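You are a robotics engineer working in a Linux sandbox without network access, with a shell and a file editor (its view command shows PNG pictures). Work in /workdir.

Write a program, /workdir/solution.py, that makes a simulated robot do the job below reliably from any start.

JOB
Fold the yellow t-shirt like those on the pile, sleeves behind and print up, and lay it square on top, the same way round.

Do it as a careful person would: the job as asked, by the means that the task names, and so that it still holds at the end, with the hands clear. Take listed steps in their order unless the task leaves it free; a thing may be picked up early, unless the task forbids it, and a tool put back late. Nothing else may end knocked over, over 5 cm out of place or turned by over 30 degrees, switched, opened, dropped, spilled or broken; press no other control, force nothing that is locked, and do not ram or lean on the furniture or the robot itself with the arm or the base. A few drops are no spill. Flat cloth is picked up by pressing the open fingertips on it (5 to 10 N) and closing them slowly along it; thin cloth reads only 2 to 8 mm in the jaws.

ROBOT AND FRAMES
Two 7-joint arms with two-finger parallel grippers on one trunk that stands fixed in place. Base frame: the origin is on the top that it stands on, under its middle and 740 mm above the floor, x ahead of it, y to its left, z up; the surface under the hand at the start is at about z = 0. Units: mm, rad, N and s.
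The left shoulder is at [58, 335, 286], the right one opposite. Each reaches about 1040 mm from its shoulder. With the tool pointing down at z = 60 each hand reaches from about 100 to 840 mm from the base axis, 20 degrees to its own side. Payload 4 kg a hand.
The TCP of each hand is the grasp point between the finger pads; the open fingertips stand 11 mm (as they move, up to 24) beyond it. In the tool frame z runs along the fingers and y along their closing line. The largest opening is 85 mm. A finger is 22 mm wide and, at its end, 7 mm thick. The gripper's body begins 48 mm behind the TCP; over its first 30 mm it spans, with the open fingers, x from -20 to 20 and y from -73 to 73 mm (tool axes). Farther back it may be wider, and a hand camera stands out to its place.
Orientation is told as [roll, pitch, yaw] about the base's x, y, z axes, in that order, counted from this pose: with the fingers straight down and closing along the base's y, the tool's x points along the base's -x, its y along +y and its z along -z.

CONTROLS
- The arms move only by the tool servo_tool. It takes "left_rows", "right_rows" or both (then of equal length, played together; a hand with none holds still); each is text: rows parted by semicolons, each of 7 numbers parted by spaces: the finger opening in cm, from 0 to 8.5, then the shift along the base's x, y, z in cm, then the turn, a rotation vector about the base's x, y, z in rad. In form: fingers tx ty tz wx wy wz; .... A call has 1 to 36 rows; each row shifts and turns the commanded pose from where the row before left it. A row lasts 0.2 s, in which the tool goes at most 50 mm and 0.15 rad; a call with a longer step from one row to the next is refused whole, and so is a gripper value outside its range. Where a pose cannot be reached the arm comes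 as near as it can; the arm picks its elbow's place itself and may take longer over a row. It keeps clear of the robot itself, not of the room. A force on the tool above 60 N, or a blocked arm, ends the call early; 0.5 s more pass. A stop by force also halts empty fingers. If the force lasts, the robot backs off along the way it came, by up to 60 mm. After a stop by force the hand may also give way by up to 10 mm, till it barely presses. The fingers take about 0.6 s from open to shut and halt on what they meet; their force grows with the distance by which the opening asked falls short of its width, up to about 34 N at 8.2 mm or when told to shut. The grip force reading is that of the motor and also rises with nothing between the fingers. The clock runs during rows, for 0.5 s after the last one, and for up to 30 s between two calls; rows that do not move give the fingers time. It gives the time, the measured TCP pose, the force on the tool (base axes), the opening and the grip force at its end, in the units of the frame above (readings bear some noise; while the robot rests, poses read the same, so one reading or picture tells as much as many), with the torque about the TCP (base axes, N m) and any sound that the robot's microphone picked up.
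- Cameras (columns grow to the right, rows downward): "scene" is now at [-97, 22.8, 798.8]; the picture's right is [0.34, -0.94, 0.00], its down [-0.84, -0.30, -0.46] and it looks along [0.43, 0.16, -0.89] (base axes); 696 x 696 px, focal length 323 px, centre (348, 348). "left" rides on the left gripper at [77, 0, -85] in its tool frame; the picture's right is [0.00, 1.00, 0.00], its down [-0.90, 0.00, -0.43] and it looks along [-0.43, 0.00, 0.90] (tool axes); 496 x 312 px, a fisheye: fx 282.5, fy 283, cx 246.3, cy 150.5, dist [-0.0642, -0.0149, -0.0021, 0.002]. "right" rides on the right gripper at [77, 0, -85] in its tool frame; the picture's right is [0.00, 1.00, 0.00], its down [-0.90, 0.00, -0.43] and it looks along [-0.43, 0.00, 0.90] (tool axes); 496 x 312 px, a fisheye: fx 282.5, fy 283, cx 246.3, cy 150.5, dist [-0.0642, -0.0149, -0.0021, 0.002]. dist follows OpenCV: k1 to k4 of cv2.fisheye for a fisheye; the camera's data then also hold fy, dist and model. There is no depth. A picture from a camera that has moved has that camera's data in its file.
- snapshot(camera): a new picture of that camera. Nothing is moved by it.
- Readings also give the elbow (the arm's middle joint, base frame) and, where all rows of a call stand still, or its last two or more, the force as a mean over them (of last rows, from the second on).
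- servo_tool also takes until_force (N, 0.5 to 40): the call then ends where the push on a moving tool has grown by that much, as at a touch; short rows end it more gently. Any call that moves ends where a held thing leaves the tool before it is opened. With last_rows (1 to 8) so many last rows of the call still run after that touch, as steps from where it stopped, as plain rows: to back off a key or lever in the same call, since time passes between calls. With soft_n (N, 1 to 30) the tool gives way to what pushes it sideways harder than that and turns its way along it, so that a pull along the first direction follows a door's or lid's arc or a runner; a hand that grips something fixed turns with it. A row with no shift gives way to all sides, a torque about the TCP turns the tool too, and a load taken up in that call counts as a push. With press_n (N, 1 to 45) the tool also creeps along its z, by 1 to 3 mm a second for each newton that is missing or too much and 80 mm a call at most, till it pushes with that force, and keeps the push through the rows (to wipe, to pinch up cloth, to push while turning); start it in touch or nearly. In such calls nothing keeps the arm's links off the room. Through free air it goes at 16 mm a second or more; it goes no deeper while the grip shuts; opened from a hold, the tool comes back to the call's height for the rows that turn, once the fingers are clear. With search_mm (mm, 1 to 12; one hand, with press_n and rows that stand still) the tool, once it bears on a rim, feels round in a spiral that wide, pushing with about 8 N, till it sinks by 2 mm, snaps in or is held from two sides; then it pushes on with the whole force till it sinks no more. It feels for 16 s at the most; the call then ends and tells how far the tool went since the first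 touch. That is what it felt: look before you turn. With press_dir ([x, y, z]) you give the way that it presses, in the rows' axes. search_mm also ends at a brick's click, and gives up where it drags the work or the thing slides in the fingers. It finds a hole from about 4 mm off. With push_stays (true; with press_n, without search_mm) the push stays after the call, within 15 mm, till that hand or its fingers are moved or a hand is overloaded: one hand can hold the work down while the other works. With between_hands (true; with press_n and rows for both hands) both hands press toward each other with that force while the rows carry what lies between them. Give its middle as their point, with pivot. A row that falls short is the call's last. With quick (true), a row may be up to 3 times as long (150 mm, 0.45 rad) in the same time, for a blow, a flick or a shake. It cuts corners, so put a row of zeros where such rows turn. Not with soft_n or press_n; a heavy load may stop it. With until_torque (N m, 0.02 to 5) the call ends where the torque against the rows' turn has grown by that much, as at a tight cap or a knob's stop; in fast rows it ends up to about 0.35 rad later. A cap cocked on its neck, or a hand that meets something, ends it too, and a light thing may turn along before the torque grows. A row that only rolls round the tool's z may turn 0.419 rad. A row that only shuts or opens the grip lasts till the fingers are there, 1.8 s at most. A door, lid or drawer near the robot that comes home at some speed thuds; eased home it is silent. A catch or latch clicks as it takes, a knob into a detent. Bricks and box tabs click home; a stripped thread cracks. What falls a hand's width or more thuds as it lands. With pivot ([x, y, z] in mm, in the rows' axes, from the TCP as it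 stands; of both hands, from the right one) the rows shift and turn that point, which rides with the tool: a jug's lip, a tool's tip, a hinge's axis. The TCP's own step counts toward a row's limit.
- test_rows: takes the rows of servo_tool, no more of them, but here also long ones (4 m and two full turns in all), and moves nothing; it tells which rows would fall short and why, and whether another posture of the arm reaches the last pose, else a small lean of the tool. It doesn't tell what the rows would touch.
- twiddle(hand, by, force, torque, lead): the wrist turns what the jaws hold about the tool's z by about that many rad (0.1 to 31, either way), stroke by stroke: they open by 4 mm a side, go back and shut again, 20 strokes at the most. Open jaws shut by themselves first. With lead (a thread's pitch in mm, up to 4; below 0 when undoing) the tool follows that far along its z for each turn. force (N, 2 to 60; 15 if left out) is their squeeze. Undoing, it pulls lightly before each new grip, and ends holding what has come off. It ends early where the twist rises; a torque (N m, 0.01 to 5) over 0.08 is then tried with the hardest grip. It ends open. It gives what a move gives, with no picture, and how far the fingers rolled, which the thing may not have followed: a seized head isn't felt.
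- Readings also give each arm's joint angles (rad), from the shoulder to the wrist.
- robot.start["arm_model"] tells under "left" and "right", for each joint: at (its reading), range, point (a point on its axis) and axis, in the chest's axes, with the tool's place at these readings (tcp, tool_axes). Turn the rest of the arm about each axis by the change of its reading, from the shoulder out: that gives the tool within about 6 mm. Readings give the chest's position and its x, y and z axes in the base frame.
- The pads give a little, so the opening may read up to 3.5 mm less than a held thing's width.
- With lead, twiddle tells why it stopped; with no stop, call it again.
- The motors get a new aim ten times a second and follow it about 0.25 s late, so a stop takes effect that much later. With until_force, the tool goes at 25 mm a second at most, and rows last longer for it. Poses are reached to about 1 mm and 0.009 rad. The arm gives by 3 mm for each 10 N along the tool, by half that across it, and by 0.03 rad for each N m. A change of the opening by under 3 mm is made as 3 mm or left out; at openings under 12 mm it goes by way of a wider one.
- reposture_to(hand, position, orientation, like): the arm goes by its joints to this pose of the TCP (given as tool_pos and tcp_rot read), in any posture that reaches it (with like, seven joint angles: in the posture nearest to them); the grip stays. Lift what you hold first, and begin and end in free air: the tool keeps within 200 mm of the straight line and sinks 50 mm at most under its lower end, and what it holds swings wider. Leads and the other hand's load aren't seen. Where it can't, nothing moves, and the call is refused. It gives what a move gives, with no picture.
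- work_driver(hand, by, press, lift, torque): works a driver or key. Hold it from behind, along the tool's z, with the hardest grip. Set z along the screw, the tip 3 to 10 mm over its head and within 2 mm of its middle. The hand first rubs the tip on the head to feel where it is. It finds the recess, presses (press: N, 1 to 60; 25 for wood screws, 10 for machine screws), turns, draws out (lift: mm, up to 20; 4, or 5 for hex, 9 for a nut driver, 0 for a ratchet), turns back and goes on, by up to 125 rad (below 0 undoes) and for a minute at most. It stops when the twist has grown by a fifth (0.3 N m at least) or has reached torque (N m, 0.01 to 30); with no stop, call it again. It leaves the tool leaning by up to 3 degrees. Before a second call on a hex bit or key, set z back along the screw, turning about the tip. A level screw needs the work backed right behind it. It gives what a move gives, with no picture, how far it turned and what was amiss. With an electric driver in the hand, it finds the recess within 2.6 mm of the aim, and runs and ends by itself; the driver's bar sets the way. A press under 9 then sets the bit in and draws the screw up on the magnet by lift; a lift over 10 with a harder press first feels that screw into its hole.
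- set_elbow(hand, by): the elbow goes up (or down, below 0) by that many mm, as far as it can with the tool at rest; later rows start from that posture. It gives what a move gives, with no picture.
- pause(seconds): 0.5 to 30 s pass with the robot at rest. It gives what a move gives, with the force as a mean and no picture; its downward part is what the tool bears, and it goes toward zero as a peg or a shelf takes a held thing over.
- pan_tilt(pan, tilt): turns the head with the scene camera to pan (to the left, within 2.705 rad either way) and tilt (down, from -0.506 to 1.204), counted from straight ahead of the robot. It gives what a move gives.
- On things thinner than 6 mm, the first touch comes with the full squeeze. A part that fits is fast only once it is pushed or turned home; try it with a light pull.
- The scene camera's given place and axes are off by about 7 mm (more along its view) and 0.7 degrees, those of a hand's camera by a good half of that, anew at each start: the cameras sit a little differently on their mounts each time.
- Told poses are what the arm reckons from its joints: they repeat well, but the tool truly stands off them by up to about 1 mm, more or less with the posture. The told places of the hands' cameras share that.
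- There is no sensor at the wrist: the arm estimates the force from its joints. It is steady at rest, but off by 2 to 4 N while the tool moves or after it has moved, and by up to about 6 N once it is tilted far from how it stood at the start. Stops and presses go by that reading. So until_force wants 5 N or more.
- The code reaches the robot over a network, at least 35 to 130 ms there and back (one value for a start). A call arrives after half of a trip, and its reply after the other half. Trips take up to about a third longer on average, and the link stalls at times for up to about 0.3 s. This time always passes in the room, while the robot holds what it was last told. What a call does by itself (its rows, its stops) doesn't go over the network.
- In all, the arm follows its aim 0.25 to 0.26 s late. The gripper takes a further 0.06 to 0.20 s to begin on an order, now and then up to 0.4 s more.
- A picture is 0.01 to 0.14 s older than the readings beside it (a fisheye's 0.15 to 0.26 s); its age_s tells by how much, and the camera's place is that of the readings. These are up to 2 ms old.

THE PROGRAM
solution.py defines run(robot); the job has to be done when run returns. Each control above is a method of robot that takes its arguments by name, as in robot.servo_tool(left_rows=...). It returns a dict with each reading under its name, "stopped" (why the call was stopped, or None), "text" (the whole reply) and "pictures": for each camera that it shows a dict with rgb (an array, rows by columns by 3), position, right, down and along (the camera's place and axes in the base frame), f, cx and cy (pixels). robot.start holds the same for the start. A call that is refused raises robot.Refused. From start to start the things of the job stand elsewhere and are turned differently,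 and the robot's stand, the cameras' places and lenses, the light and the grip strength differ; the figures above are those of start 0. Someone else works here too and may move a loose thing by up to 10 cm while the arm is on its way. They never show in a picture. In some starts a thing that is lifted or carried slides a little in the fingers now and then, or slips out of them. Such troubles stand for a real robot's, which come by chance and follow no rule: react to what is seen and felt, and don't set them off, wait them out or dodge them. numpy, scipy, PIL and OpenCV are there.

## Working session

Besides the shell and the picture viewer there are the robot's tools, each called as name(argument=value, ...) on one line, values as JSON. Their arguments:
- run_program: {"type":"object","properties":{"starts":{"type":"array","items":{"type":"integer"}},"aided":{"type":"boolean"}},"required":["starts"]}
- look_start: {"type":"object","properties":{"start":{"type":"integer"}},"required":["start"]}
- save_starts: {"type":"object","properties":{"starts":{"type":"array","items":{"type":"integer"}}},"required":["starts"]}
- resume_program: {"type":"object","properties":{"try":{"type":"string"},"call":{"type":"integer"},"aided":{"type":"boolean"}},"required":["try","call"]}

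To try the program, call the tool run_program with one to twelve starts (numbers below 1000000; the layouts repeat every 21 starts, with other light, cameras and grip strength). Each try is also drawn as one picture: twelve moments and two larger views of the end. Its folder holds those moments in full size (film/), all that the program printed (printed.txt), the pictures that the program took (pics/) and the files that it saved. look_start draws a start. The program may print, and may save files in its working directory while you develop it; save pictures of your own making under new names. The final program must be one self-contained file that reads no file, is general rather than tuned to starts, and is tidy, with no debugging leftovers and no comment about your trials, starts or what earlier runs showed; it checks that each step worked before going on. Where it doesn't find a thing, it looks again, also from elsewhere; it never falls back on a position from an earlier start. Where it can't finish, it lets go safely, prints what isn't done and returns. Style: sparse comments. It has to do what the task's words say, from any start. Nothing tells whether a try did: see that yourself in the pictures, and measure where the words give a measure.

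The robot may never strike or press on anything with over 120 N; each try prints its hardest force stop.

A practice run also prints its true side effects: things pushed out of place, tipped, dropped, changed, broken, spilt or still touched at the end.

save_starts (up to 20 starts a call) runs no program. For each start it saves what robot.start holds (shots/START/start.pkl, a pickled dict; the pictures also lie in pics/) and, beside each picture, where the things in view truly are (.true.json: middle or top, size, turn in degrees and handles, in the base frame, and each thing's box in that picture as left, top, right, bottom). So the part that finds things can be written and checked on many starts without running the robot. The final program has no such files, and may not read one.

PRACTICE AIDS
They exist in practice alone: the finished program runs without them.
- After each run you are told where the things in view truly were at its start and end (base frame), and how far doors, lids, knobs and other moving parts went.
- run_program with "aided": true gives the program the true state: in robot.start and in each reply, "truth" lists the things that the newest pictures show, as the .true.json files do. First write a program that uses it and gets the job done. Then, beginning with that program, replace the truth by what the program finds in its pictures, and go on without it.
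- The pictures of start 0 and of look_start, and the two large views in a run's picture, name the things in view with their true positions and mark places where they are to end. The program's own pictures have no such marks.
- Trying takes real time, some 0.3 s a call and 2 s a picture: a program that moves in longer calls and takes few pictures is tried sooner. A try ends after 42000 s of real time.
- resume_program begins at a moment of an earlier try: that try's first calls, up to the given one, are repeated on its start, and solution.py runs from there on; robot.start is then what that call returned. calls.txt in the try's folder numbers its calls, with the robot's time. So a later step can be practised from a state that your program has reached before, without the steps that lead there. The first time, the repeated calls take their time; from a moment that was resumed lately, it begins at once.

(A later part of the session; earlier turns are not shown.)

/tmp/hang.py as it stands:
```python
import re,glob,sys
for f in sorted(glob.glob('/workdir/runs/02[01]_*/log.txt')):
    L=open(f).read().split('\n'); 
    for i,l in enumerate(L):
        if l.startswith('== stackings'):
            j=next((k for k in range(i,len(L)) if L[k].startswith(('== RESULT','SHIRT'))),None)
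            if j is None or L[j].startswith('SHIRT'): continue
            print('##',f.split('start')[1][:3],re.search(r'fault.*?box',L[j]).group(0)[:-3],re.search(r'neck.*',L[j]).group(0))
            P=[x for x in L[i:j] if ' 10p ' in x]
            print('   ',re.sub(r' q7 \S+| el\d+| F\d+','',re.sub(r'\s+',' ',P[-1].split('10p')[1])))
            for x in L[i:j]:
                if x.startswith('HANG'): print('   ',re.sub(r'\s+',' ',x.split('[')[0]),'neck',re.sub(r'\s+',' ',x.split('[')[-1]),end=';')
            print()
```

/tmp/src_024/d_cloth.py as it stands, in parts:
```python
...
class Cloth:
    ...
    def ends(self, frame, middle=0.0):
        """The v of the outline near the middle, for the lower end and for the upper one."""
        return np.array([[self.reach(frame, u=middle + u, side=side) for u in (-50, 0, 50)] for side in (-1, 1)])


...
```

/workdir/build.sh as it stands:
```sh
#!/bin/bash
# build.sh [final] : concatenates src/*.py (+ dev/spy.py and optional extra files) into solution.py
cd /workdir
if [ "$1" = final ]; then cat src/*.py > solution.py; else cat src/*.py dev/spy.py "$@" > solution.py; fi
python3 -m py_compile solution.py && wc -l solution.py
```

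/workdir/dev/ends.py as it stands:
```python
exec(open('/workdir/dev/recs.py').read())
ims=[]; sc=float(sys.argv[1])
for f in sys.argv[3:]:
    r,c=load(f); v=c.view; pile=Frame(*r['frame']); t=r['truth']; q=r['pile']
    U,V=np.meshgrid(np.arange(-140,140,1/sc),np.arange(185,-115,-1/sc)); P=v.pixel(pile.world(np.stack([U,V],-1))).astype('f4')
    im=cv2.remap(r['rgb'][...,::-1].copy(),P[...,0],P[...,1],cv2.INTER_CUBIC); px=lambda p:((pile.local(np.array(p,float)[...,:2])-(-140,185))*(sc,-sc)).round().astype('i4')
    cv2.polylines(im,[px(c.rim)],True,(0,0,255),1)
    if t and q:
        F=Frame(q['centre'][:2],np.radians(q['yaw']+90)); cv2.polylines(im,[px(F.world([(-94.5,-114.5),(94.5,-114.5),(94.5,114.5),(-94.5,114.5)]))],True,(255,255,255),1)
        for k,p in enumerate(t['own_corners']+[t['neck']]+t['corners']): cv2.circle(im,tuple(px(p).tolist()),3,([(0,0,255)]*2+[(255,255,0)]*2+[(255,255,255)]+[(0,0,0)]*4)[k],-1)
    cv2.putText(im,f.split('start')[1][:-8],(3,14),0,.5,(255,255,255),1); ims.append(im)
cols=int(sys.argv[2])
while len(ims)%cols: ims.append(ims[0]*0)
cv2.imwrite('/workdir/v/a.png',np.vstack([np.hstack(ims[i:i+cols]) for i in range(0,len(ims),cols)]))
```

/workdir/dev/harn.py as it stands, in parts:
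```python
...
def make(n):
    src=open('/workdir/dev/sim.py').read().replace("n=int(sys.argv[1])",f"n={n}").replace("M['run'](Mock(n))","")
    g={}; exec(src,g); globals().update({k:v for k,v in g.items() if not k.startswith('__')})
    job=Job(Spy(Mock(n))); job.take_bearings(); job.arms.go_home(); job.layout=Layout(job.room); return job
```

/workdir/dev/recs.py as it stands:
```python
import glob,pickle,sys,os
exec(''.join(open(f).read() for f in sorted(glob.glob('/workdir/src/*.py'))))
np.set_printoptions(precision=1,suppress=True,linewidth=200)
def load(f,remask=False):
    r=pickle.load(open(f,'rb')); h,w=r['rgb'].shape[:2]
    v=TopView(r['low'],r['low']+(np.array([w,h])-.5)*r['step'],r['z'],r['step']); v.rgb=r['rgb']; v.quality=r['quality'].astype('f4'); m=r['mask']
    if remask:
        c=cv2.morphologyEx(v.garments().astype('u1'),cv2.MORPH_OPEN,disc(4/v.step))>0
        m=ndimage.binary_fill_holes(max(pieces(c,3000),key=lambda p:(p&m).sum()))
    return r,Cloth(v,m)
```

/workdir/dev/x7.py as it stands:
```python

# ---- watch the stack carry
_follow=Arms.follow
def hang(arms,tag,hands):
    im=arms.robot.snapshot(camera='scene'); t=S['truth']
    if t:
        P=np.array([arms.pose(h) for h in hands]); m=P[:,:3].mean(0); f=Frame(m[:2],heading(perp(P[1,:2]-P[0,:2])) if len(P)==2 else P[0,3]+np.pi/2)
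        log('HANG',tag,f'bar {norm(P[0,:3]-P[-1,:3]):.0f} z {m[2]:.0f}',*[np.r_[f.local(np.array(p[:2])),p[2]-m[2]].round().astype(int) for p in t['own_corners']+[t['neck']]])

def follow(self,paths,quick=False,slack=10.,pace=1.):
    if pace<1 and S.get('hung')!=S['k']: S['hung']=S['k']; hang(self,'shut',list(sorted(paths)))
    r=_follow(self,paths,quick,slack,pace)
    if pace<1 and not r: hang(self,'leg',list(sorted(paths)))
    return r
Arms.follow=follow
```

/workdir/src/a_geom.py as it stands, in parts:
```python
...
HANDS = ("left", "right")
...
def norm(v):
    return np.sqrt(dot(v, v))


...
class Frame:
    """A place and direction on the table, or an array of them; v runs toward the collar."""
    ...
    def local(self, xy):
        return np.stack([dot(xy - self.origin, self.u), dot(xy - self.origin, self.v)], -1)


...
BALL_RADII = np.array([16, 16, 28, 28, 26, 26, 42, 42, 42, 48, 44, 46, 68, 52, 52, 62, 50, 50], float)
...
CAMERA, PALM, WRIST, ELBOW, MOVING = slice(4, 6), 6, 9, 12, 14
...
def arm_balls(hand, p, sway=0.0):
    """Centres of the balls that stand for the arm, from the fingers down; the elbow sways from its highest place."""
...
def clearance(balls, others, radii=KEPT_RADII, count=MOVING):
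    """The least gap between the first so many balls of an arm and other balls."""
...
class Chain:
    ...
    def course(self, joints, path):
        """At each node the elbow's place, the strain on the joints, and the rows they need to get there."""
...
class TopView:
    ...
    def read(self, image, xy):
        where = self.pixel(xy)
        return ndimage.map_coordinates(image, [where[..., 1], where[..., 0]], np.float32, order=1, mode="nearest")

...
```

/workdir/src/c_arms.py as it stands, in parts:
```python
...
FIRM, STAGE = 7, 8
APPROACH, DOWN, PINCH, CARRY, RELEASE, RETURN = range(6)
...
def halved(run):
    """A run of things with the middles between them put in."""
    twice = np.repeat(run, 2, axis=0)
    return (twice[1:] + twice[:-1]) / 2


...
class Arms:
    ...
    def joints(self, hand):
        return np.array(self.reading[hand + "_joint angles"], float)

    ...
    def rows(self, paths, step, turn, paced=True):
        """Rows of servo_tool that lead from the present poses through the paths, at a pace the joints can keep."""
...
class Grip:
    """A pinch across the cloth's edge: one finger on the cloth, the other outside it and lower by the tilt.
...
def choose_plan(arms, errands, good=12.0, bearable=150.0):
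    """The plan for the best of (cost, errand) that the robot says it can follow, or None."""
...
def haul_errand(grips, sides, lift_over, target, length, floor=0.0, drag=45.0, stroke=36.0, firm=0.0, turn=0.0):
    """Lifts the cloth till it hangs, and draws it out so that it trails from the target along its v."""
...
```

```bash
cd /workdir && python3 dev/sum.py 027 1200; for d in runs/027_*; do echo $d; grep -E 'RESULT|PROBE|STOPPED' $d/log.txt | grep -v 'test:' | cut -c1-260; done; python3 dev/ends.py 1.1 5 $(for s in 296 300 301 305 306 308 310 312 313 314; do ls runs/027_start$s/*_end.pkl | tail -1; done)
```

```text
296 #02t0 #03T1 #04H2 e#05H10 #06[53/65]|F1 #07F5 e#08G11 #09S27 {[181](right hand): the held thing left the tool; the commande}<stopped in row 7 (right hand): the>#10t3 #11T2 #12T3 #13H12 #14[59/65]|F1 #15F2 #16G6 e#17S26  R:18_end fault 2.23 Ot2 #19T2 #20T2 #21T1 e#22T1 #23H4 #24H9 #25[51/65]|F0 #26F6 #27G8 #28S25  R:29_end fault 1.32 P R:30_end fault 1.37 Ot2 #31T3 #32H3 #33H9 #34H11 #35H6 #36[39/65]|F6 #37F2 #38G6 e#39S10  R:40_end fault 1.24 P R:41_end fault 1.01  t 1623.9 real 8342
300 #02t0 #03T2 #04H6 #05H5 #06H8 #07[25/53]|F1 #08F4 #09G20 ee#10S7  R:11_end fault 1.21 P R:12_end fault 0.90  t 517.1 real 2799
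301 #02t0 #03T0 #04T0 #05H17 #06H15 #07H7 #08H5 #09[31/54]|F9 #10F1 #11G11 eee<the pinch came up empty>#12G9 e#13S2  R:14_end fault 0.81 P R:15_end fault 0.72  t 616.0 real 3552
302 #03t1 #04T4 e#05T6 #06H1 #07H11 #08H10 #09[11/33]|F0 #10F0 #11G8 #12S2  R:13_end fault 1.54 Ot5 #14T4 #15H10 #16H3 #17T6 #18T12 #19H1 #20H0 #21H3 #22[11/33]|F1 #23F1 #24G4 #25S2  R:26_end fault inf Ot5 #27T2 eee{[490](left hand): the held thing left the tool; the commanded}<stopped in row 6 (left hand): the >#28t1 #29T1 e#30T8 #31H5 #32H2 #33H3 #34H3 #35[13/33]|F0 #36F2 #37G7 #38S2  R:39_end fault inf Ot6 #40T7 #41H11 #42H4 e#43H2 #44[12/33]|F1 #45F0 #46G5 #47S2  R:48_end fault 1.11 P R:49_end fault 1.23 Ot2 <dev time limit> t 1778.0 real 9120
305 #02t0 #03T1 #04H2 #05[42/58]|F3 #06F0 #07G24 #08S10  R:09_end fault 1.68 Ot1 #10T2 #11H6 #12t0 #13T1 #14T2 #15H2 #16H11 #17H2 #18[30/58]|F5 #19F1 #20G7 #21S11  R:22_end fault 0.49 P R:23_end fault 0.49  t 897.0 real 5307
306 #02t8 #03T1 #04H4 #05[14/33]|F2 #06F1 #07G4 #08S4  R:09_end fault 1.16 P R:10_end fault 1.39 Ot3 #11T1 #12T5 #13T4 #14H2 e#15H7 #16H4 #17[17/33]|F5 #18F0 #19G2 #20S3  R:21_end fault 2.57 Ot4 #22T2 #23H7 #24H2 #25H2 #26[13/33]|F2 #27F1 #28G4 #29S3  R:30_end fault 0.75 P R:31_end fault 0.74  t 1148.7 real 6646
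307 #02t2 #03T1 #04T2 #05H6 #06H2 #07H8 #08H5 e#09[16/39]|F3 e#10F0 #11G5 #12S9  R:13_end fault 2.28 Ot0 e#14T6 #15H6 #16H5 #17H8 #18H6 #19[18/39]|F3 #20F2 #21G7 e{[361](right hand): the held thing left the tool; the commande}<stopped in row 1 (right hand): the>#22t11 #23t0 ee#24T10 #25H7 #26H7 #27[24/39]|F3 #28F0 #29G8 e#30S6  R:31_end fault 1.04 P R:32_end fault 1.06 Ot0 #33T12 e#34H11 #35H6 #36H4 #37[16/39]|F4 e#38F0 #39G6 #40S8  R:41_end fault 1.61 Ot0 #42T10 #43T2 e#44T4 #45H3 <dev time limit> t 1713.5 real 9038
308 #02t0 #03T2 #04H3 #05H2 #06H4 #07[22/38]|F9 #08<a side did not fold straight>#09T9 #10T1 e#11T3 #12H3 e#13H4 #14t1 e#15T5 #16t0 #17T4 #18T2 #19H4 #20H5 #21H2 #22[16/38]|F3 #23F1 e#24G4 #25S4  R:26_end fault 0.62 P R:27_end fault 0.64  t 1028.8 real 5774
310 #02t0 #03T12 #04H6 #05H10 #06T3 #07H4 #08T2 e#09T8 #10H6 #11H3 #12t0 e#13T4 #14H9 #15H2 #16H9 #17H9 #18[62/62]|F1 #19F0 #20G13 #21S17  R:22_end fault 2.00 Ot0 #23H10 #24H9 #25T2 #26H7 #27H6 #28H12 #29H10 #30[inf/62]H10 #31[53/70]|F8 #32F1 #33G18 eee<the pinch came up empty>#34G19 #35S18  R:36_end fault 0.46 P R:37_end fault 0.68  t 1516.0 real 7669
312 #02t6 #03H2 #04H1 #05[18/38]|F5 #06F1 #07G2 #08S4  R:09_end fault 0.88 P R:10_end fault 0.77  t 395.6 real 2237
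313 #03t0 #04T8 e{[100](left hand): the held thing left the tool; the commanded}<stopped in row 4 (left hand): the >#05t0 #06T1 #07T2 #08t0 #09T1 #10H12 {[227](right hand): the force on the tool passed its limit at }<stopped in row 18 (right hand): th>#11H1 #12H7 e#13[22/33]|F0 #14F6 #15G4 #16S9  R:17_end fault 0.83 P R:18_end fault 0.79  t 713.3 real 3946
314 #02t0 #03T1 ee#04T1 e#05H2 #06H9 e#07[20/39]|F5 #08F0 #09G6 #10S9  R:11_end fault 0.73 P R:12_end fault 0.74  t 482.9 real 2764
runs/027_start296
PROBE left [np.float64(125.0), np.float64(126.0), np.float64(124.0), np.float64(119.0)]
  [181] t=407.7 (2039) 16 l:[274 436 110] y-0.2 q7 -0.1 l[-0.1  0. ] el44 w4.0 F1 r:[406 363 106] y1.6 q7 1.6 l[-0.2  0.5] el99 w0.0 F2 STOPPED stopped in row 7 (right hand): the held thing left the tool; the commanded pose is now the measured one
PROBE left [np.float64(148.0), np.float64(142.0), np.float64(137.0), np.float64(138.0)]
== RESULT 18_end fault 2.23 [-10.2  15.8] -0.5 box [[-64, 121], [109, 92], [82, -114], [-88, -95]] own [[83, 66], [-59, 41], [-36, 1], [3, 46]] neck [-9, 110] top 82.0
== RESULT 29_end fault 1.32 [-10.4  16. ] 8.7 box [[-88, 105], [111, 88], [82, -112], [-77, -104]] own [[68, 80], [-50, 40], [-1, 49], [2, 53]] neck [11, 111] top 78.0
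== RESULT 30_end fault 1.37 [-7.7 14.6] 4.1 box [[-89, 105], [110, 88], [83, -111], [-72, -111]] own [[67, 79], [-50, 41], [-1, 51], [1, 53]] neck [9, 110] top 77.0
== RESULT 40_end fault 1.24 [ 1.9 20.5] 8.5 box [[-91, 105], [88, 106], [91, -96], [-85, -95]] own [[58, 77], [-60, 69], [4, 65], [73, 37]] neck [8, 110] top 81.0
== RESULT 41_end fault 1.01 [ 1.9 17.4] 1.3 box [[-99, 98], [94, 98], [92, -96], [-86, -95]] own [[58, 78], [-64, 70], [4, 65], [75, 40]] neck [6, 109] top 75.0
runs/027_start300
== RESULT 11_end fault 1.21 [-3.2  4.7] 4.8 box [[-99, 91], [76, 90], [77, -119], [-91, -108]] own [[38, 63], [-57, 50], [-51, 5], [8, 41]] neck [0, 94] top 85.0
== RESULT 12_end fault 0.90 [-5.1  3.6] -0.3 box [[-103, 93], [73, 94], [79, -119], [-92, -107]] own [[46, 71], [-58, 55], [-55, 4], [5, 44]] neck [-4, 101] top 77.0
runs/027_start301
== RESULT 14_end fault 0.81 [-5.6 18.5] 5.5 box [[71, 112], [74, -115], [-82, -105], [-75, 99]] own [[44, 58], [-12, 67], [8, 49], [62, 40]] neck [25, 97] top 82.0
== RESULT 15_end fault 0.72 [-8.7 19. ] 3.4 box [[65, 117], [74, -115], [-83, -104], [-83, 97]] own [[43, 63], [-19, 66], [1, 49], [63, 43]] neck [16, 100] top 76.0
runs/027_start302
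PROBE right [np.float64(135.0), np.float64(124.0), np.float64(130.0), np.float64(123.0)]
PROBE right [np.float64(136.0), np.float64(129.0), np.float64(129.0), np.float64(140.0)]
== RESULT 13_end fault 1.54 [-6.5 17.4] 6.2 box [[60, 112], [86, -84], [-74, -106], [-90, 105]] own [[37, 76], [-17, 52], [2, 25], [44, 40]] neck [-6, 93] top 88.0
== RESULT 26_end fault inf [0. 0.] 0.0 box [[70, 100], [83, -101], [-38, -85], [-110, 109]] own [[13, 73], [-47, 96], [-106, 112], [24, 48]] neck [-7, 86] top 91.0
  [490] t=991.0 (5631) 12 l:[200 -76 386] y-1.2 q7 1.0 l[0. 0.] el62 w0.0 F3 r:[ 378 -406  385] y0.4 q7 0.4 l[0. 0.] el10 w2.8 F2 STOPPED stopped in row 6 (left hand): the held thing left the tool; the commanded pose is now the measured one
== RESULT 39_end fault inf [0. 0.] 0.0 box [[108, 121], [37, -74], [-77, -56], [-71, 144]] own [[18, 87], [-34, 76], [-69, 72], [85, 118]] neck [4, 119] top 88.0
== RESULT 48_end fault 1.11 [ 0.7 27.3] -8.8 box [[76, 106], [96, -88], [-80, -104], [-96, 101]] own [[21, 69], [-32, 59], [-41, 11], [-3, 36]] neck [-17, 108] top 91.0
== RESULT 49_end fault 1.23 [-0.2 29.8] -9.0 box [[80, 108], [95, -90], [-80, -105], [-97, 105]] own [[25, 77], [-33, 63], [-42, 12], [-1, 39]] neck [-19, 115] top 78.0
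runs/027_start305
PROBE left [np.float64(135.0), np.float64(134.0), np.float64(142.0), np.float64(134.0)]
PROBE left [np.float64(143.0), np.float64(137.0), np.float64(139.0), np.float64(132.0)]
== RESULT 09_end fault 1.68 [-3.4  4.5] 3.2 box [[-101, 96], [88, 85], [87, -106], [-91, -93]] own [[37, 67], [-77, 84], [-2, 30], [-43, 0]] neck [8, 93] top 79.0
== RESULT 22_end fault 0.49 [5.  1.9] -1.8 box [[-76, 96], [95, 80], [87, -105], [-79, -106]] own [[22, 44], [-12, 54], [-36, 15], [7, 38]] neck [1, 93] top 87.0
== RESULT 23_end fault 0.49 [5.4 5.5] -0.9 box [[-83, 95], [99, 81], [86, -105], [-81, -106]] own [[25, 47], [-13, 58], [-35, 20], [3, 40]] neck [1, 96] top 82.0
runs/027_start306
== RESULT 09_end fault 1.16 [-1.6 -0.8] -0.2 box [[83, 86], [95, -127], [-84, -121], [-104, 80]] own [[33, 36], [-53, 56], [-22, 38], [6, 18]] neck [-5, 91] top 81.0
== RESULT 10_end fault 1.39 [0.1 1.1] -1.4 box [[78, 89], [95, -128], [-86, -120], [-107, 78]] own [[32, 41], [-57, 58], [-21, 39], [5, 19]] neck [-11, 91] top 76.0
== RESULT 21_end fault 2.57 [-3.4 -2.5] -6.1 box [[112, 83], [57, -112], [-90, -119], [-103, 84]] own [[38, 79], [-42, 64], [-74, 10], [22, 79]] neck [-24, 94] top 79.0
== RESULT 30_end fault 0.75 [ 7.4 -2.4] -3.0 box [[77, 96], [83, -117], [-76, -110], [-63, 97]] own [[15, 62], [-25, 56], [-45, 12], [13, 32]] neck [-1, 88] top 88.0
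== RESULT 31_end fault 0.74 [6.7 0.7] -3.9 box [[77, 97], [83, -117], [-76, -109], [-72, 92]] own [[17, 63], [-23, 60], [-47, 16], [15, 30]] neck [-2, 94] top 78.0
runs/027_start307
== RESULT 13_end fault 2.28 [-16.   20.8] -1.1 box [[96, 99], [87, -95], [-83, -101], [-75, 114]] own [[96, 63], [-13, 64], [16, 56], [36, 26]] neck [-16, 104] top 86.0
  [361] t=783.9 (4819) 1 l:[240 294  22] y-1.8 q7 2.1 l[-0.2 -0.6] el215 w1.7 F3 r:[198 196  19] y-0.2 q7 -0.1 l[0.1 0.2] el32 w0.7 F3 STOPPED stopped in row 1 (right hand): the held thing left the tool; the commanded pose is now the measured one
== RESULT 31_end fault 1.04 [-6.2 25.8] -0.9 box [[86, 108], [79, -104], [-82, -103], [-84, 103]] own [[62, 81], [-43, 67], [-24, 42], [50, 51]] neck [-5, 116] top 78.0
== RESULT 32_end fault 1.06 [-7.3 26.3] -1.4 box [[84, 112], [86, -96], [-81, -104], [-84, 103]] own [[61, 82], [-42, 70], [-24, 46], [50, 54]] neck [-7, 118] top 72.0
== RESULT 41_end fault 1.61 [-13.2  16.9] 2.1 box [[89, 97], [79, -106], [-91, -95], [-85, 114]] own [[60, 54], [-12, 79], [-35, 30], [54, 23]] neck [-6, 112] top 79.0
runs/027_start308
PROBE right [np.float64(118.0), np.float64(128.0), np.float64(128.0), np.float64(123.0)]
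PROBE right [np.float64(116.0), np.float64(122.0), np.float64(118.0), np.float64(128.0)]
== RESULT 26_end fault 0.62 [-0.4 -7.9] -1.7 box [[84, 89], [85, -112], [-70, -125], [-101, 78]] own [[36, 72], [-7, 40], [-33, 6], [62, 28]] neck [-3, 94] top 77.0
== RESULT 27_end fault 0.64 [-0.8 -6.8] -2.3 box [[82, 90], [86, -112], [-71, -126], [-102, 78]] own [[33, 75], [-7, 37], [-34, 5], [62, 27]] neck [-4, 96] top 71.0
runs/027_start310
== RESULT 22_end fault 2.00 [ 3.3 17. ] 0.7 box [[-111, 98], [95, 86], [95, -94], [-89, -90]] own [[62, 90], [-50, 76], [-10, 48], [-4, 50]] neck [-1, 110] top 80.0
== RESULT 36_end fault 0.46 [3.  7.8] 0.5 box [[-91, 95], [83, 93], [78, -112], [-82, -106]] own [[43, 74], [-35, 71], [-10, 60], [60, -10]] neck [6, 101] top 78.0
== RESULT 37_end fault 0.68 [0.1 9.3] 0.9 box [[-94, 94], [82, 93], [77, -111], [-82, -108]] own [[43, 75], [-37, 70], [-11, 59], [61, -10]] neck [3, 102] top 74.0
runs/027_start312
PROBE right [np.float64(129.0), np.float64(100.0), np.float64(129.0), np.float64(116.0)]
== RESULT 09_end fault 0.88 [-7.6 -6.7] -4.1 box [[63, 91], [88, -109], [-90, -119], [-94, 82]] own [[29, 71], [-42, 65], [-71, -4], [38, 14]] neck [-17, 91] top 76.0
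== RESULT 10_end fault 0.77 [-7.4 -6.4] -3.9 box [[64, 94], [87, -109], [-90, -118], [-94, 85]] own [[30, 73], [-43, 70], [-71, -3], [38, 14]] neck [-18, 95] top 75.0
runs/027_start313
  [100] t=170.5 (841) 12 l:[342 -49  71] y1.1 q7 -1.1 l[0. 0.] el1 w0.0 F1 r:[ 514 -397   74] y1.4 q7 1.1 l[-0.  0.] el80 w4.0 F3 STOPPED stopped in row 4 (left hand): the held thing left the tool; the commanded pose is now the measured one
PROBE left [np.float64(153.0), np.float64(149.0), np.float64(158.0), np.float64(144.0)]
PROBE right [np.float64(143.0), np.float64(148.0), np.float64(144.0), np.float64(142.0)]
  [227] t=408.1 (2019) 19q l:[ 350 -162  112] y-2.2 q7 1.9 l[-0.2  0. ] el145 w37.2 F2 r:[ 144 -185  105] y-0.9 q7 -0.4 l[-0.4  0. ] el51 w36.8 F1 STOPPED stopped in row 18 (right hand): the force on the tool passed its limit at 65 N (the readings are from aft
== RESULT 17_end fault 0.83 [4.5 0.1] -0.5 box [[86, 93], [77, -107], [-82, -101], [-84, 90]] own [[23, 86], [-48, 93], [-1, 45], [10, 40]] neck [-1, 98] top 85.0
== RESULT 18_end fault 0.79 [ 4.  -1.3] 0.9 box [[82, 94], [77, -106], [-83, -100], [-82, 96]] own [[24, 84], [-49, 97], [-1, 44], [10, 37]] neck [-4, 102] top 81.0
runs/027_start314
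== RESULT 11_end fault 0.73 [-0.4  8.2] 4.1 box [[-80, 104], [83, 93], [78, -111], [-85, -107]] own [[69, 74], [-34, 62], [28, 16], [-38, 7]] neck [10, 103] top 80.0
== RESULT 12_end fault 0.74 [-1.7 10.5] 3.2 box [[-82, 104], [90, 85], [79, -111], [-93, -101]] own [[69, 76], [-36, 64], [31, 15], [-40, 9]] neck [8, 104] top 76.0
```

View /workdir/v/a.png

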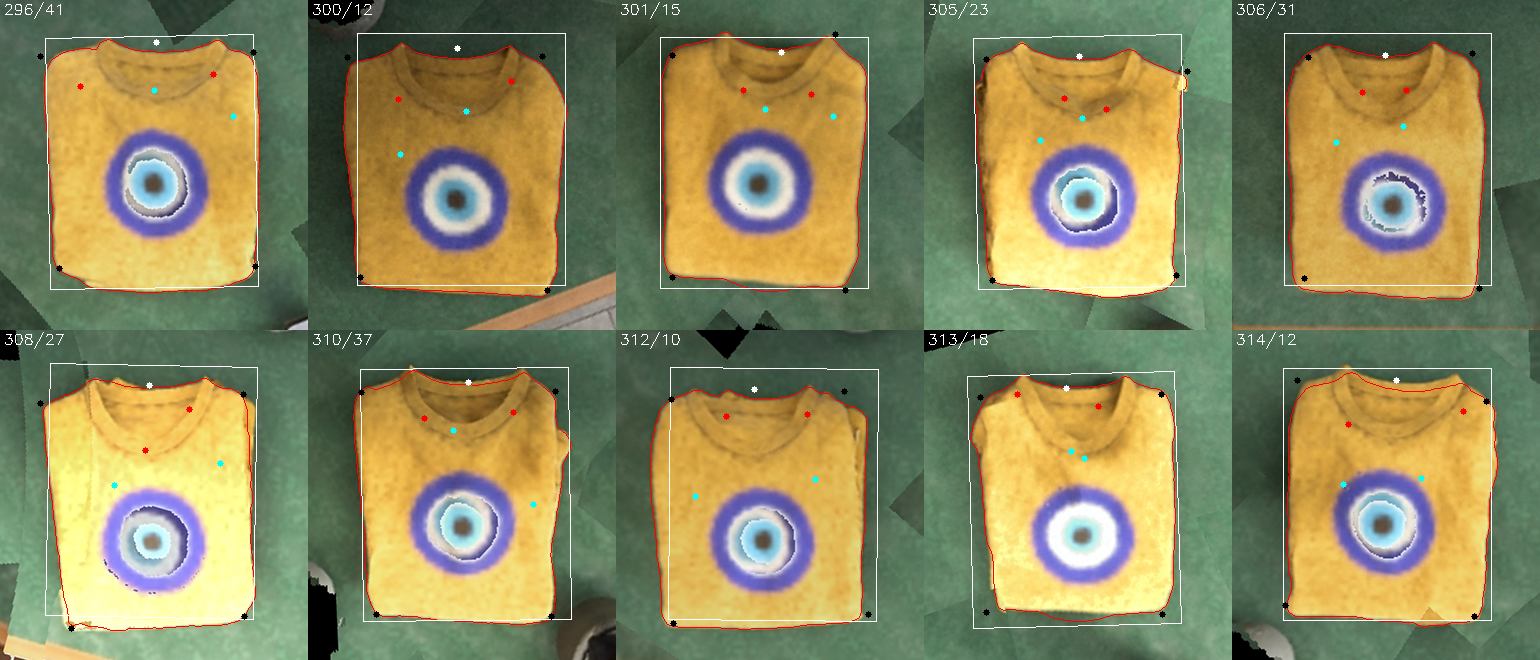

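```bash
cd /workdir; python3 dev/ends.py 1.0 5 $(for n in 296/18 296/30 305/09 306/10 306/21 307/13 307/32 307/41 310/22 302/13 302/26 302/39 302/49; do echo runs/027_start${n}_end.pkl; done); grep -v test: runs/027_start313/log.txt | grep -B6 -A6 'passed its limit' | cut -c1-420; python3 dev/hang.py 027
```

```text
  [225] t=398.0 (2006) 10q l:[448 369 200] y0.0 q7 -0.1 l[-0.  0.] el18 w85.2 F1 
SHIRT 10_shirt call 225 t=398.0 centre [306.1 -90.5] area 114 up False [[91, -159, 2], [363, -297, 5], [571, -87, 18], [163, 144, 16]] [318, -60, 11] 27.0
  fit [ 174.2 -327.4] 61.2 miss -22..62
== hem call 225 
LAY 6.4:[472. -54.]@135 7.8:[ 432. -154.]@120 10.2:[512. 206.]@-150
PLAN call 226 cpu 5.8 r [ 108.5 -150.1] -> [ 311.9 -223.3] maxlean 0.52 l [ 354. -279.] -> [552.1 -84.7] maxlean 0.45 costs 12.0 [ 40 769  37 771  12 999  15 999 769  40 771 771 999  12]
  [227] t=408.1 (2019) 19q l:[ 350 -162  112] y-2.2 q7 1.9 l[-0.2  0. ] el145 w37.2 F2 r:[ 144 -185  105] y-0.9 q7 -0.4 l[-0.4  0. ] el51 w36.8 F1 STOPPED stopped in row 18 (right hand): the force on the tool passed its limit at 65 N (the readings are from after the stop) (hand on the other arm); the commanded pose is now the measured one
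!! carry_out Miss stopped in row 18 (right hand): the force on the tool passed its limit at 65 N (the readings are from after the stop) (hand on the other arm); the commanded pose is now the measured one
  [228] t=411.7 (2021) 14q l:[446 370 199] y0.0 q7 -0.0 l[-0. -0.] el20 w85.2 F2 r:[ 388 -592  204] y-0.2 q7 0.1 l[0.1 0.1] el7 w85.2 F2 
  [229] t=413.4 (2023) 2 l:[447 369 200] y-0.0 q7 -0.1 l[-0.  0.] el20 w85.2 F1 r:[ 358 -581  200] y0.0 q7 0.0 l[ 0. -0.] el5 w85.2 F2 
  [232] t=415.3 (2025) 4q r:[ 246 -586  255] y-0.0 q7 0.0 l[ 0. -0.] el1 w85.2 F1 
  [234] t=417.7 (2028) 4q r:[ 358 -582  201] y0.0 q7 0.1 l[-0.  0.] el6 w85.2 F1 
PILE [ 246.6 -517.1] 334.0 match 0.62 r 87.5 off [-3.7 32.7] -1.0
  [236] t=421.3 (2031) 8q l:[252 -13 305] y-0.0 q7 0.3 l[ 0.2 -0.4] el68 w85.2 F3 
027 296    127    -3   -27   -16   -23   192   198    -9   110    22   173    -3   170  -104   -19   -29    -3    37    -0
027 296    128     8   -12     9     3   187   197    11   111    12   199     2   159  -108    -8   -17    -2    38    -0
027 296    119     0     6     1    -5   180   193     8   110    -2   179     3   176   -96    -1     1    -2    38    -1
027 300    111     8     2    -4     1   187   194     0    94   -12   175    -7   168  -114   -11    -1    -1    40     0
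027 301    127    14    18    15    12   175   182    25    97    -2   146    -4   156  -110   -10    13    -6    37     0
027 305    134     0     0    -4    -9   160   166     8    93    -6   189    -2   178  -100   -13   -11    -0    38    -1
027 305     98    -1    -5    -3   -21   174   175     1    93    10   171     4   166  -106     1   -16     1    38    -1
027 306    133    -7    -5   -11    -6   179   191    -5    91   -10   187     6   179  -124    -6     6    10    44     1
027 306    111    -1    -5    -6   -15   177   193   -24    94     4   215   -16   147  -116     7    -1     9    41     0
027 306    108     3     3     3    -6   182   187    -1    88     7   140     4   159  -114    -7    -1     1    40     0
027 307    111   -18   -22   -30   -42   175   183   -16   104    10   171     2   170   -98     6   -15   -10    33    -0
027 307    125    -9   -14   -17   -26   184   196    -5   116     1   170    -2   161  -104    -1     5    -9    32    -0
027 307    110   -18   -18   -19   -31   179   185    -6   112     2   174    -6   170  -100   -11   -17    -8    29     0
027 308    109    -2    -5    -9    -8   179   193    -3    94    -8   185     8   155  -118    13    11    -2    38     1
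027 310    130   -11   -19   -23   -32   165   182    -1   110    -8   206     3   184   -92    -4   -12     0    36     0
027 310    109    -3    -6    -8   -16   177   186     6   101    -4   174    -2   160  -109    -6    -2     3    36    -0
027 312     90    -9   -10   -14   -14   176   187   -17    91   -16   157    -1   178  -114    10     9     3    36     0
027 313    108   -14   -14   -13   -14   172   179    -1    98     1   170    -2   159  -104    -6     3    -4    31    -2
027 314     88     2    15    14     2   177   184    10   103     2   163    -4   163  -109    -4   -11     1    36     0
           bar  shut  hang  over   end   vsh  vend    nu    nv  topc  topw  botc  botw  botv botdv topdv  offu  offv  offa
mean     114.5  -3.2  -6.2  -7.1 -13.2 177.7 186.9  -1.0 100.5   0.2 176.0  -0.9 166.2 -107.3  -3.7  -4.5  -1.0  36.8  -0.2
sd        13.3   8.4  11.6  11.7  13.3   7.2   8.0  11.0   8.5   9.2  18.1   5.3   9.5   8.0   8.0  11.1   5.2   3.4   0.7
```

View /workdir/v/a.png

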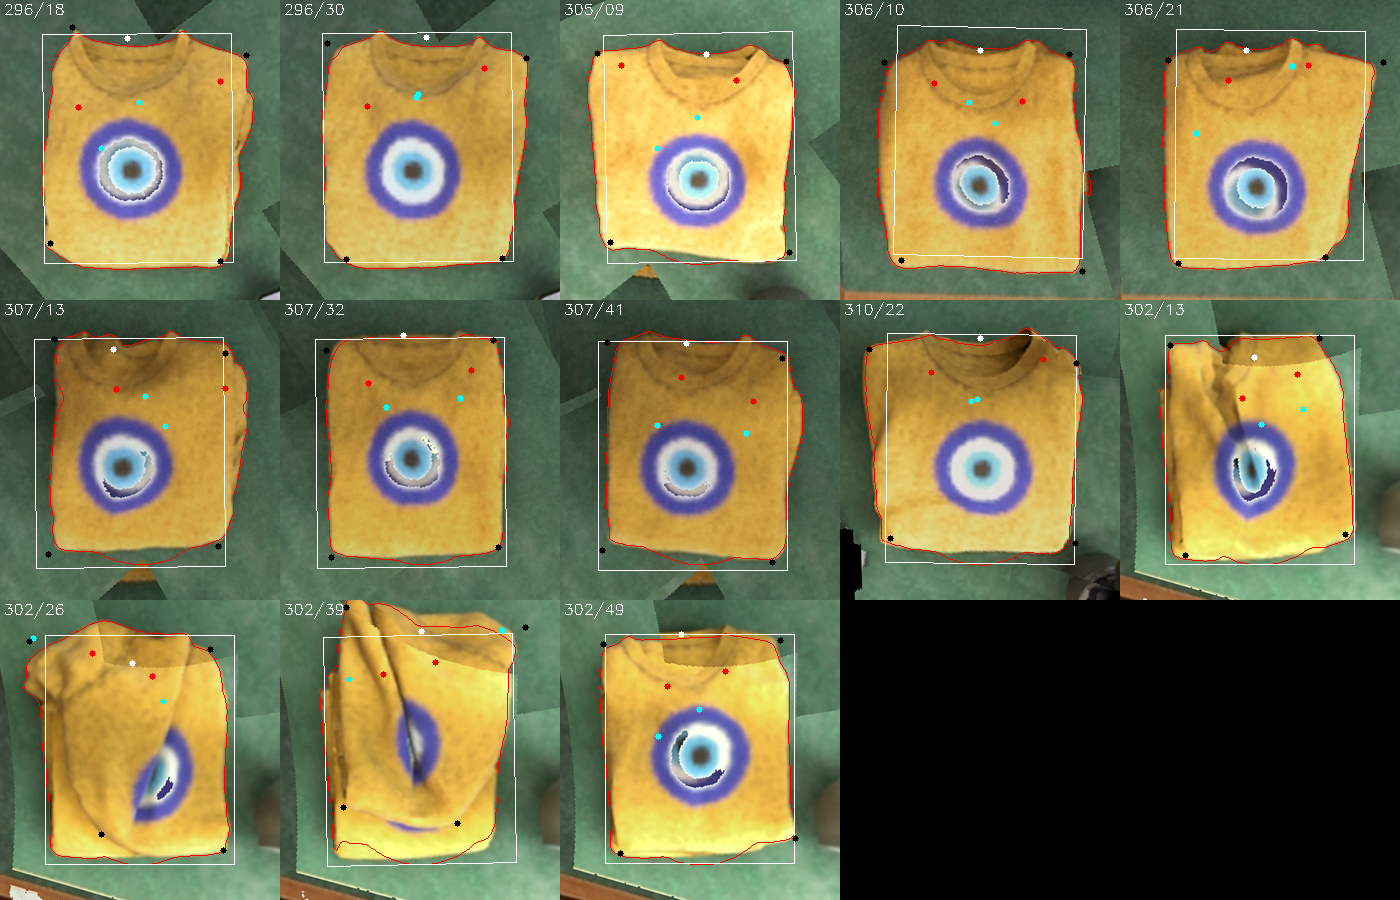

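```bash
cd /workdir && sed -n '/^def tool_axes/,/^def project/p' src/a_geom.py; sed -n 226,228p runs/027_start313/calls.txt | cut -c1-2500; ls runs/027_start313/film; cat dev/harn.py | head -40
```

```text
def tool_axes(p):
    angle = norm(p[..., 4:6])[..., None]
    toward, side = unit(p[..., 4:6]), way(p[..., 3])
    part = dot(side, toward)[..., None]
    x = np.concatenate([side + toward * part * (np.cos(angle) - 1), part * np.sin(angle)], -1)
    z = np.concatenate([toward * np.sin(angle), -np.cos(angle)], -1)
    return x, np.cross(z, x), z


def arm_balls(hand, p, sway=0.0):
    """Centres of the balls that stand for the arm, from the fingers down; the elbow sways from its highest place."""
    x, y, z = tool_axes(p)
    tip, shoulder = p[..., :3], SHOULDER[hand]
    wrist = tip - HAND * z
    span, out = norm(wrist - shoulder)[..., None], unit(wrist - shoulder)
    foot = (span ** 2 + UPPER_ARM ** 2 - FOREARM ** 2) / (2 * span)
    rise = np.sqrt(np.maximum(UPPER_ARM ** 2 - foot ** 2, 0))
    elbow = shoulder + out * foot + unit(UP - out * out[..., 2:]) * rise + sway
    pads, jaw = tip - 28 * z, (p[..., 6:7] / 2 + 3) * y
    knuckle, camera = tip - 95 * z, tip - 122 * z + 80 * x
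    balls = [pads + jaw, pads - jaw, knuckle + 42 * y, knuckle - 42 * y, camera + 26 * y, camera - 26 * y,
             tip - 150 * z, tip - 210 * z, tip - 275 * z,
             wrist, (2 * wrist + elbow) / 3, (wrist + 2 * elbow) / 3,
             elbow, (2 * elbow + shoulder) / 3, (elbow + 2 * shoulder) / 3,
             shoulder, shoulder - 100 * UP, shoulder - 200 * UP]
    return np.stack(np.broadcast_arrays(*balls), -2)


def joint_cost(hand, p, balls):
    """How near a pose takes the joints to their ends."""
    wrist = balls[..., WRIST, :]
    span = wrist - SHOULDER[hand]
    bend = np.arccos(np.clip(dot(unit(wrist - balls[..., ELBOW, :]), unit(p[..., :3] - wrist)), -1, 1))
    return (over(norm(span) - 700, 9) + over(275 - norm(span), 8) + over(160 - norm(span[..., :2]), 12)
            + over(bend - 1.88, 0.04) + over(np.abs(p[..., 3] - heading(span)) - 2.55, 0.15))


def clearance(balls, others, radii=KEPT_RADII, count=MOVING):
    """The least gap between the first so many balls of an arm and other balls."""
    own = np.ascontiguousarray(np.moveaxis(balls[..., :count, :], (-1, -2), (0, 1)), np.float32)
    gaps = np.inf
    for centre, radius in zip(np.moveaxis(np.float32(others), (-2, -1), (0, 1)), np.float32(radii)):
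        gaps = np.minimum(gaps, np.sqrt(sum((a - b) ** 2 for a, b in zip(own, centre))) - radius)
    return (gaps.T - BALL_RADII[:count]).T.min(0)


def clash_cost(*args):
    return over(20 - clearance(*args), 9)


class Chain:
    """An arm's joints. The robot turns them as little as it can, so their course can be foreseen."""

    def __init__(self, model, chest):
        self.at, self.limits = np.array(model["at"]), np.array(model["range"])
        self.points = np.array([*model["point"], model["tcp"]]) + chest
        self.axes, self.tool = unit(model["axis"]), np.array(model["tool_axes"])

    def place(self, joints):
        """A point on each joint and the TCP, the joints' axes, and the tool's axes."""
        turns = Rotation.from_rotvec(self.axes * (joints - self.at)[:, None]).as_matrix()
        turns = np.array(list(itertools.accumulate(turns, np.matmul)))
        links = (turns @ np.diff(self.points, axis=0)[..., None])[..., 0]
        return np.cumsum([self.points[0], *links], 0), (turns @ self.axes[..., None])[..., 0], self.tool @ turns[-1].T

    def course(self, joints, path):
        """At each node the elbow's place, the strain on the joints, and the rows they need to get there."""
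        elbows, strain, rows = [], [], []
        for a, b in zip([path[0], *path], path):
            count = 1 + int(max(norm(b[:3] - a[:3]) / 35, norm(b[3:6] - a[3:6]) / 0.2))
            poses, fastest = np.vstack([np.linspace(a, b, count + 1)[1:], b]), 0
            for p, goal in zip(poses, np.stack(tool_axes(poses), 1)):
                points, axes, tool = self.place(joints)
                miss = np.r_[(p[:3] - TIP * goal[2] - points[-1]) / 1000, np.cross(tool, goal).sum(0) / 2]
                effect = np.c_[np.cross(axes, points[-1] - points[:-1]) / 1000, axes]
                step = effect @ np.linalg.solve(effect.T @ effect + 1e-4 * np.eye(6), miss)
                joints, fastest = joints + step, max(fastest, np.abs(step).max())
            elbows.append(points[3])
            strain.append(over(np.abs(joints - self.limits.mean(1)) - np.ptp(self.limits, axis=1) / 2 + 0.1, 0.03).sum())
            rows.append(min(fastest, 0.5) * count / JOINT_STEP)
        return np.array(elbows), np.array(strain), np.array(rows)


# ---------------------------------------------------------------- pictures

FELT = np.array([-0.27, 0.23])


def project(camera, points):
226 404.1 s test_rows
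227 408.1 s servo_tool
228 411.7 s servo_tool
00_0s.png
01_70s.png
02_147s.png
03_225s.png
04_334s.png
05_385s.png
06_469s.png
07_525s.png
08_613s.png
09_644s.png
10_669s.png
11_715s.png
# python3 -i style harness: exec(open('dev/harn.py').read()); job=make(n)
import sys,os
os.environ['OMP_NUM_THREADS']='1'; os.environ['OPENBLAS_NUM_THREADS']='1'
def make(n):
    src=open('/workdir/dev/sim.py').read().replace("n=int(sys.argv[1])",f"n={n}").replace("M['run'](Mock(n))","")
    g={}; exec(src,g); globals().update({k:v for k,v in g.items() if not k.startswith('__')})
    job=Job(Spy(Mock(n))); job.take_bearings(); job.arms.go_home(); job.layout=Layout(job.room); return job
```

```bash
cd /workdir && ./build.sh dev/x7.py >/dev/null; cat > /tmp/c.py <<'EOF'
exec(open('/workdir/dev/harn.py').read())
job=make(19); arms=job.arms
import pickle
r=pickle.load(open('/workdir/runs/027_start313/10_shirt.pkl','rb'))
grips={h:Grip(at+out*26,out,26,strictness=4) for h,at,out,end in r['marks']}
spot=Frame((472,-54),np.radians(135)); ends={h:end for h,at,out,end in r['marks']}
spot=Frame((ends['left']+ends['right'])/2,np.radians(120)); sides={h:int(np.sign(spot.local(ends[h])[0])) for h in ends}
e=haul_errand(grips,sides,((grips['left'].at+grips['right'].at)/2+(306,-90))/2,spot,412)
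print(arms.home)
plan=choose_plan(arms,[(0,e)],12.5); print(plan.cost)
P={h:p[p[:,STAGE]<=DOWN] for h,p in plan.paths.items()}
for h in HANDS: print(h);print(P[h].round(2))
B={}
for h in HANDS:
    p=halved(P[h]); el=arms.chains[h].course(arms.joints(h),p)[0]; B[h]=arm_balls(h,p,el-arm_balls(h,p)[:,ELBOW]); print(norm(el-arm_balls(h,p)[:,ELBOW]).round())
n=len(B['left']); print(np.array([[clearance(B['left'][i],B['right'][j]) for j in range(n-9,n)] for i in range(n-9,n)]).round())
for i in range(n-9,n):
    G=norm(B['left'][i][:,None]-B['right'][i])-BALL_RADII[:,None]-BALL_RADII; print(np.unravel_index(G.argmin(),G.shape),G.min().round())
R=arms.rows({h:p[1:-1] for h,p in P.items()},125,.42)
np.set_printoptions(precision=2); print(np.hstack([np.array(R[h]) for h in HANDS]))
EOF
timeout 300 python3 /tmp/c.py
```

```text
{'left': array([448.1, 368.9, 200. ,   0.1,   0. ,   0. ,  85. ]), 'right': array([ 358.3, -581.2,  200. ,   -0.7,    0. ,    0. ,   85. ])}
12.470641049273507
left
[[ 448.1  368.9  200.     0.1    0.     0.    85.     0.     0. ]
 [ 435.3  285.9  186.2   -0.4    0.     0.    79.     0.     0. ]
 [ 422.5  202.8  172.5   -0.8    0.     0.    73.     0.     0. ]
 [ 409.7  119.7  158.8   -1.3    0.     0.    67.     0.     0. ]
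 [ 396.9   36.6  145.    -1.8    0.     0.    61.     0.     0. ]
 [ 384.2  -46.4  131.2   -2.2    0.     0.    55.     0.     0. ]
 [ 371.4 -129.5  120.7   -2.7   -0.1   -0.1   49.     0.     0. ]
 [ 358.6 -212.6  109.3   -3.1   -0.2   -0.1   43.     0.     0. ]
 [ 345.9 -295.6   94.3   -3.6   -0.1   -0.1   37.     5.     0. ]
 [ 345.9 -295.6    7.    -3.6    0.     0.    37.     4.     1. ]]
right
[[ 358.3 -581.2  200.    -0.7    0.    -0.    85.     0.     0. ]
 [ 326.  -529.4  186.2   -0.6    0.     0.    79.     0.     0. ]
 [ 293.8 -477.6  172.5   -0.5    0.     0.    73.     0.     0. ]
 [ 261.6 -425.8  158.8   -0.3    0.     0.    67.     0.     0. ]
 [ 229.3 -374.   147.1   -0.2   -0.1    0.    61.     0.     0. ]
 [ 227.9 -320.4  132.8   -0.1   -0.1    0.    55.     0.     0. ]
 [ 206.2 -246.8  123.7    0.    -0.2    0.1   49.     0.     0. ]
 [ 151.8 -189.   108.9    0.2   -0.4    0.    43.     0.     0. ]
 [ 113.8 -167.8   94.1    0.3   -0.4   -0.1   37.     5.     0. ]
 [ 105.9 -170.2   10.8    0.3   -0.4   -0.1   37.     4.     1. ]]
[  6.  12.  18.  26.  34.  43.  54.  65.  77.  89.  99. 117. 134. 139. 135. 125. 110. 103.  94.]
[ 5.  2.  1.  3.  5.  5.  5.  5.  6.  6.  8. 16. 25. 37. 54. 62. 70. 82. 86.]
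[[126.  94.  65.  50.  42.  52.  70.  57.  41.]
 [ 99.  67.  38.  26.  30.  43.  58.  45.  30.]
 [ 77.  44.  16.   9.  21.  38.  52.  40.  27.]
 [ 51.  18.  -9.  -1.  15.  35.  48.  43.  31.]
 [ 28.  -5. -26.  -9.  17.  29.  49.  55.  42.]
 [  5. -18. -24. -29.  -4.  15.  41.  60.  49.]
 [-21. -21. -33. -29. -11.  17.  46.  48.  35.]
 [-26. -18. -23. -16. -13.   5.  21.  37.  19.]
 [-33. -29. -34.  -5. -11.  -0.  -4.   2.  11.]]
(np.int64(5), np.int64(5)) 126.0
(np.int64(5), np.int64(5)) 67.0
(np.int64(5), np.int64(5)) 16.0
(np.int64(5), np.int64(5)) -1.0
(np.int64(4), np.int64(5)) 17.0
(np.int64(4), np.int64(4)) 15.0
(np.int64(10), np.int64(9)) 46.0
(np.int64(11), np.int64(9)) 37.0
(np.int64(11), np.int64(10)) 11.0
[[ 7.9  -0.64 -4.15 -0.69  0.    0.   -0.23  7.9  -1.61  2.59 -0.69  0.    0.    0.06]
 [ 7.9  -0.64 -4.15 -0.69  0.    0.   -0.23  7.9  -1.61  2.59 -0.69  0.    0.    0.06]
 [ 7.3  -0.64 -4.15 -0.69  0.    0.   -0.23  7.3  -1.61  2.59 -0.69  0.    0.    0.06]
 [ 7.3  -0.64 -4.15 -0.69  0.    0.   -0.23  7.3  -1.61  2.59 -0.69  0.    0.    0.06]
 [ 6.7  -0.64 -4.15 -0.69  0.    0.   -0.23  6.7  -1.61  2.59 -0.69  0.    0.    0.06]
 [ 6.7  -0.64 -4.15 -0.69  0.    0.   -0.23  6.7  -1.61  2.59 -0.69  0.    0.    0.06]
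 [ 6.1  -0.64 -4.15 -0.69  0.    0.   -0.23  6.1  -1.46  2.59 -0.59  0.    0.06  0.06]
 [ 6.1  -0.64 -4.15 -0.69 -0.   -0.   -0.23  6.1  -1.46  2.59 -0.6   0.01  0.06  0.06]
 [ 5.5  -0.64 -4.15 -0.69  0.    0.   -0.23  5.5  -0.07  2.68 -0.71  0.01 -0.    0.06]
 [ 5.5  -0.64 -4.15 -0.69  0.    0.   -0.23  5.5  -0.07  2.68 -0.71  0.01 -0.    0.06]
 [ 4.9  -0.33 -2.67 -0.35 -0.04  0.04 -0.15  4.9  -0.63  2.35 -0.32  0.05  0.04  0.04]
 [ 4.9  -0.33 -2.67 -0.36 -0.05  0.03 -0.15  4.9  -0.63  2.36 -0.33  0.05  0.04  0.04]
 [ 4.9  -0.33 -2.67 -0.37 -0.06  0.03 -0.15  4.9  -0.63  2.36 -0.34  0.05  0.04  0.04]
 [ 4.3  -0.33 -2.77 -0.39 -0.02  0.02 -0.15  4.3  -1.72  2.02 -0.51 -0.03  0.04  0.05]
 [ 4.3  -0.33 -2.77 -0.4  -0.03  0.02 -0.15  4.3  -1.72  2.02 -0.52 -0.03  0.04  0.05]
 [ 4.3  -0.33 -2.77 -0.4  -0.04  0.02 -0.15  4.3  -1.72  2.02 -0.53 -0.03  0.04  0.05]
 [ 3.7  -0.52 -2.77 -0.48 -0.03 -0.06 -0.15  3.7  -1.26  0.8  -0.5  -0.03  0.    0.05]
 [ 3.7  -0.52 -2.77 -0.48 -0.03 -0.06 -0.15  3.7  -1.27  0.8  -0.5  -0.03  0.    0.05]
 [ 3.7  -0.52 -2.77 -0.49 -0.02 -0.06 -0.15  3.7  -1.27  0.8  -0.5  -0.03  0.    0.05]]
```

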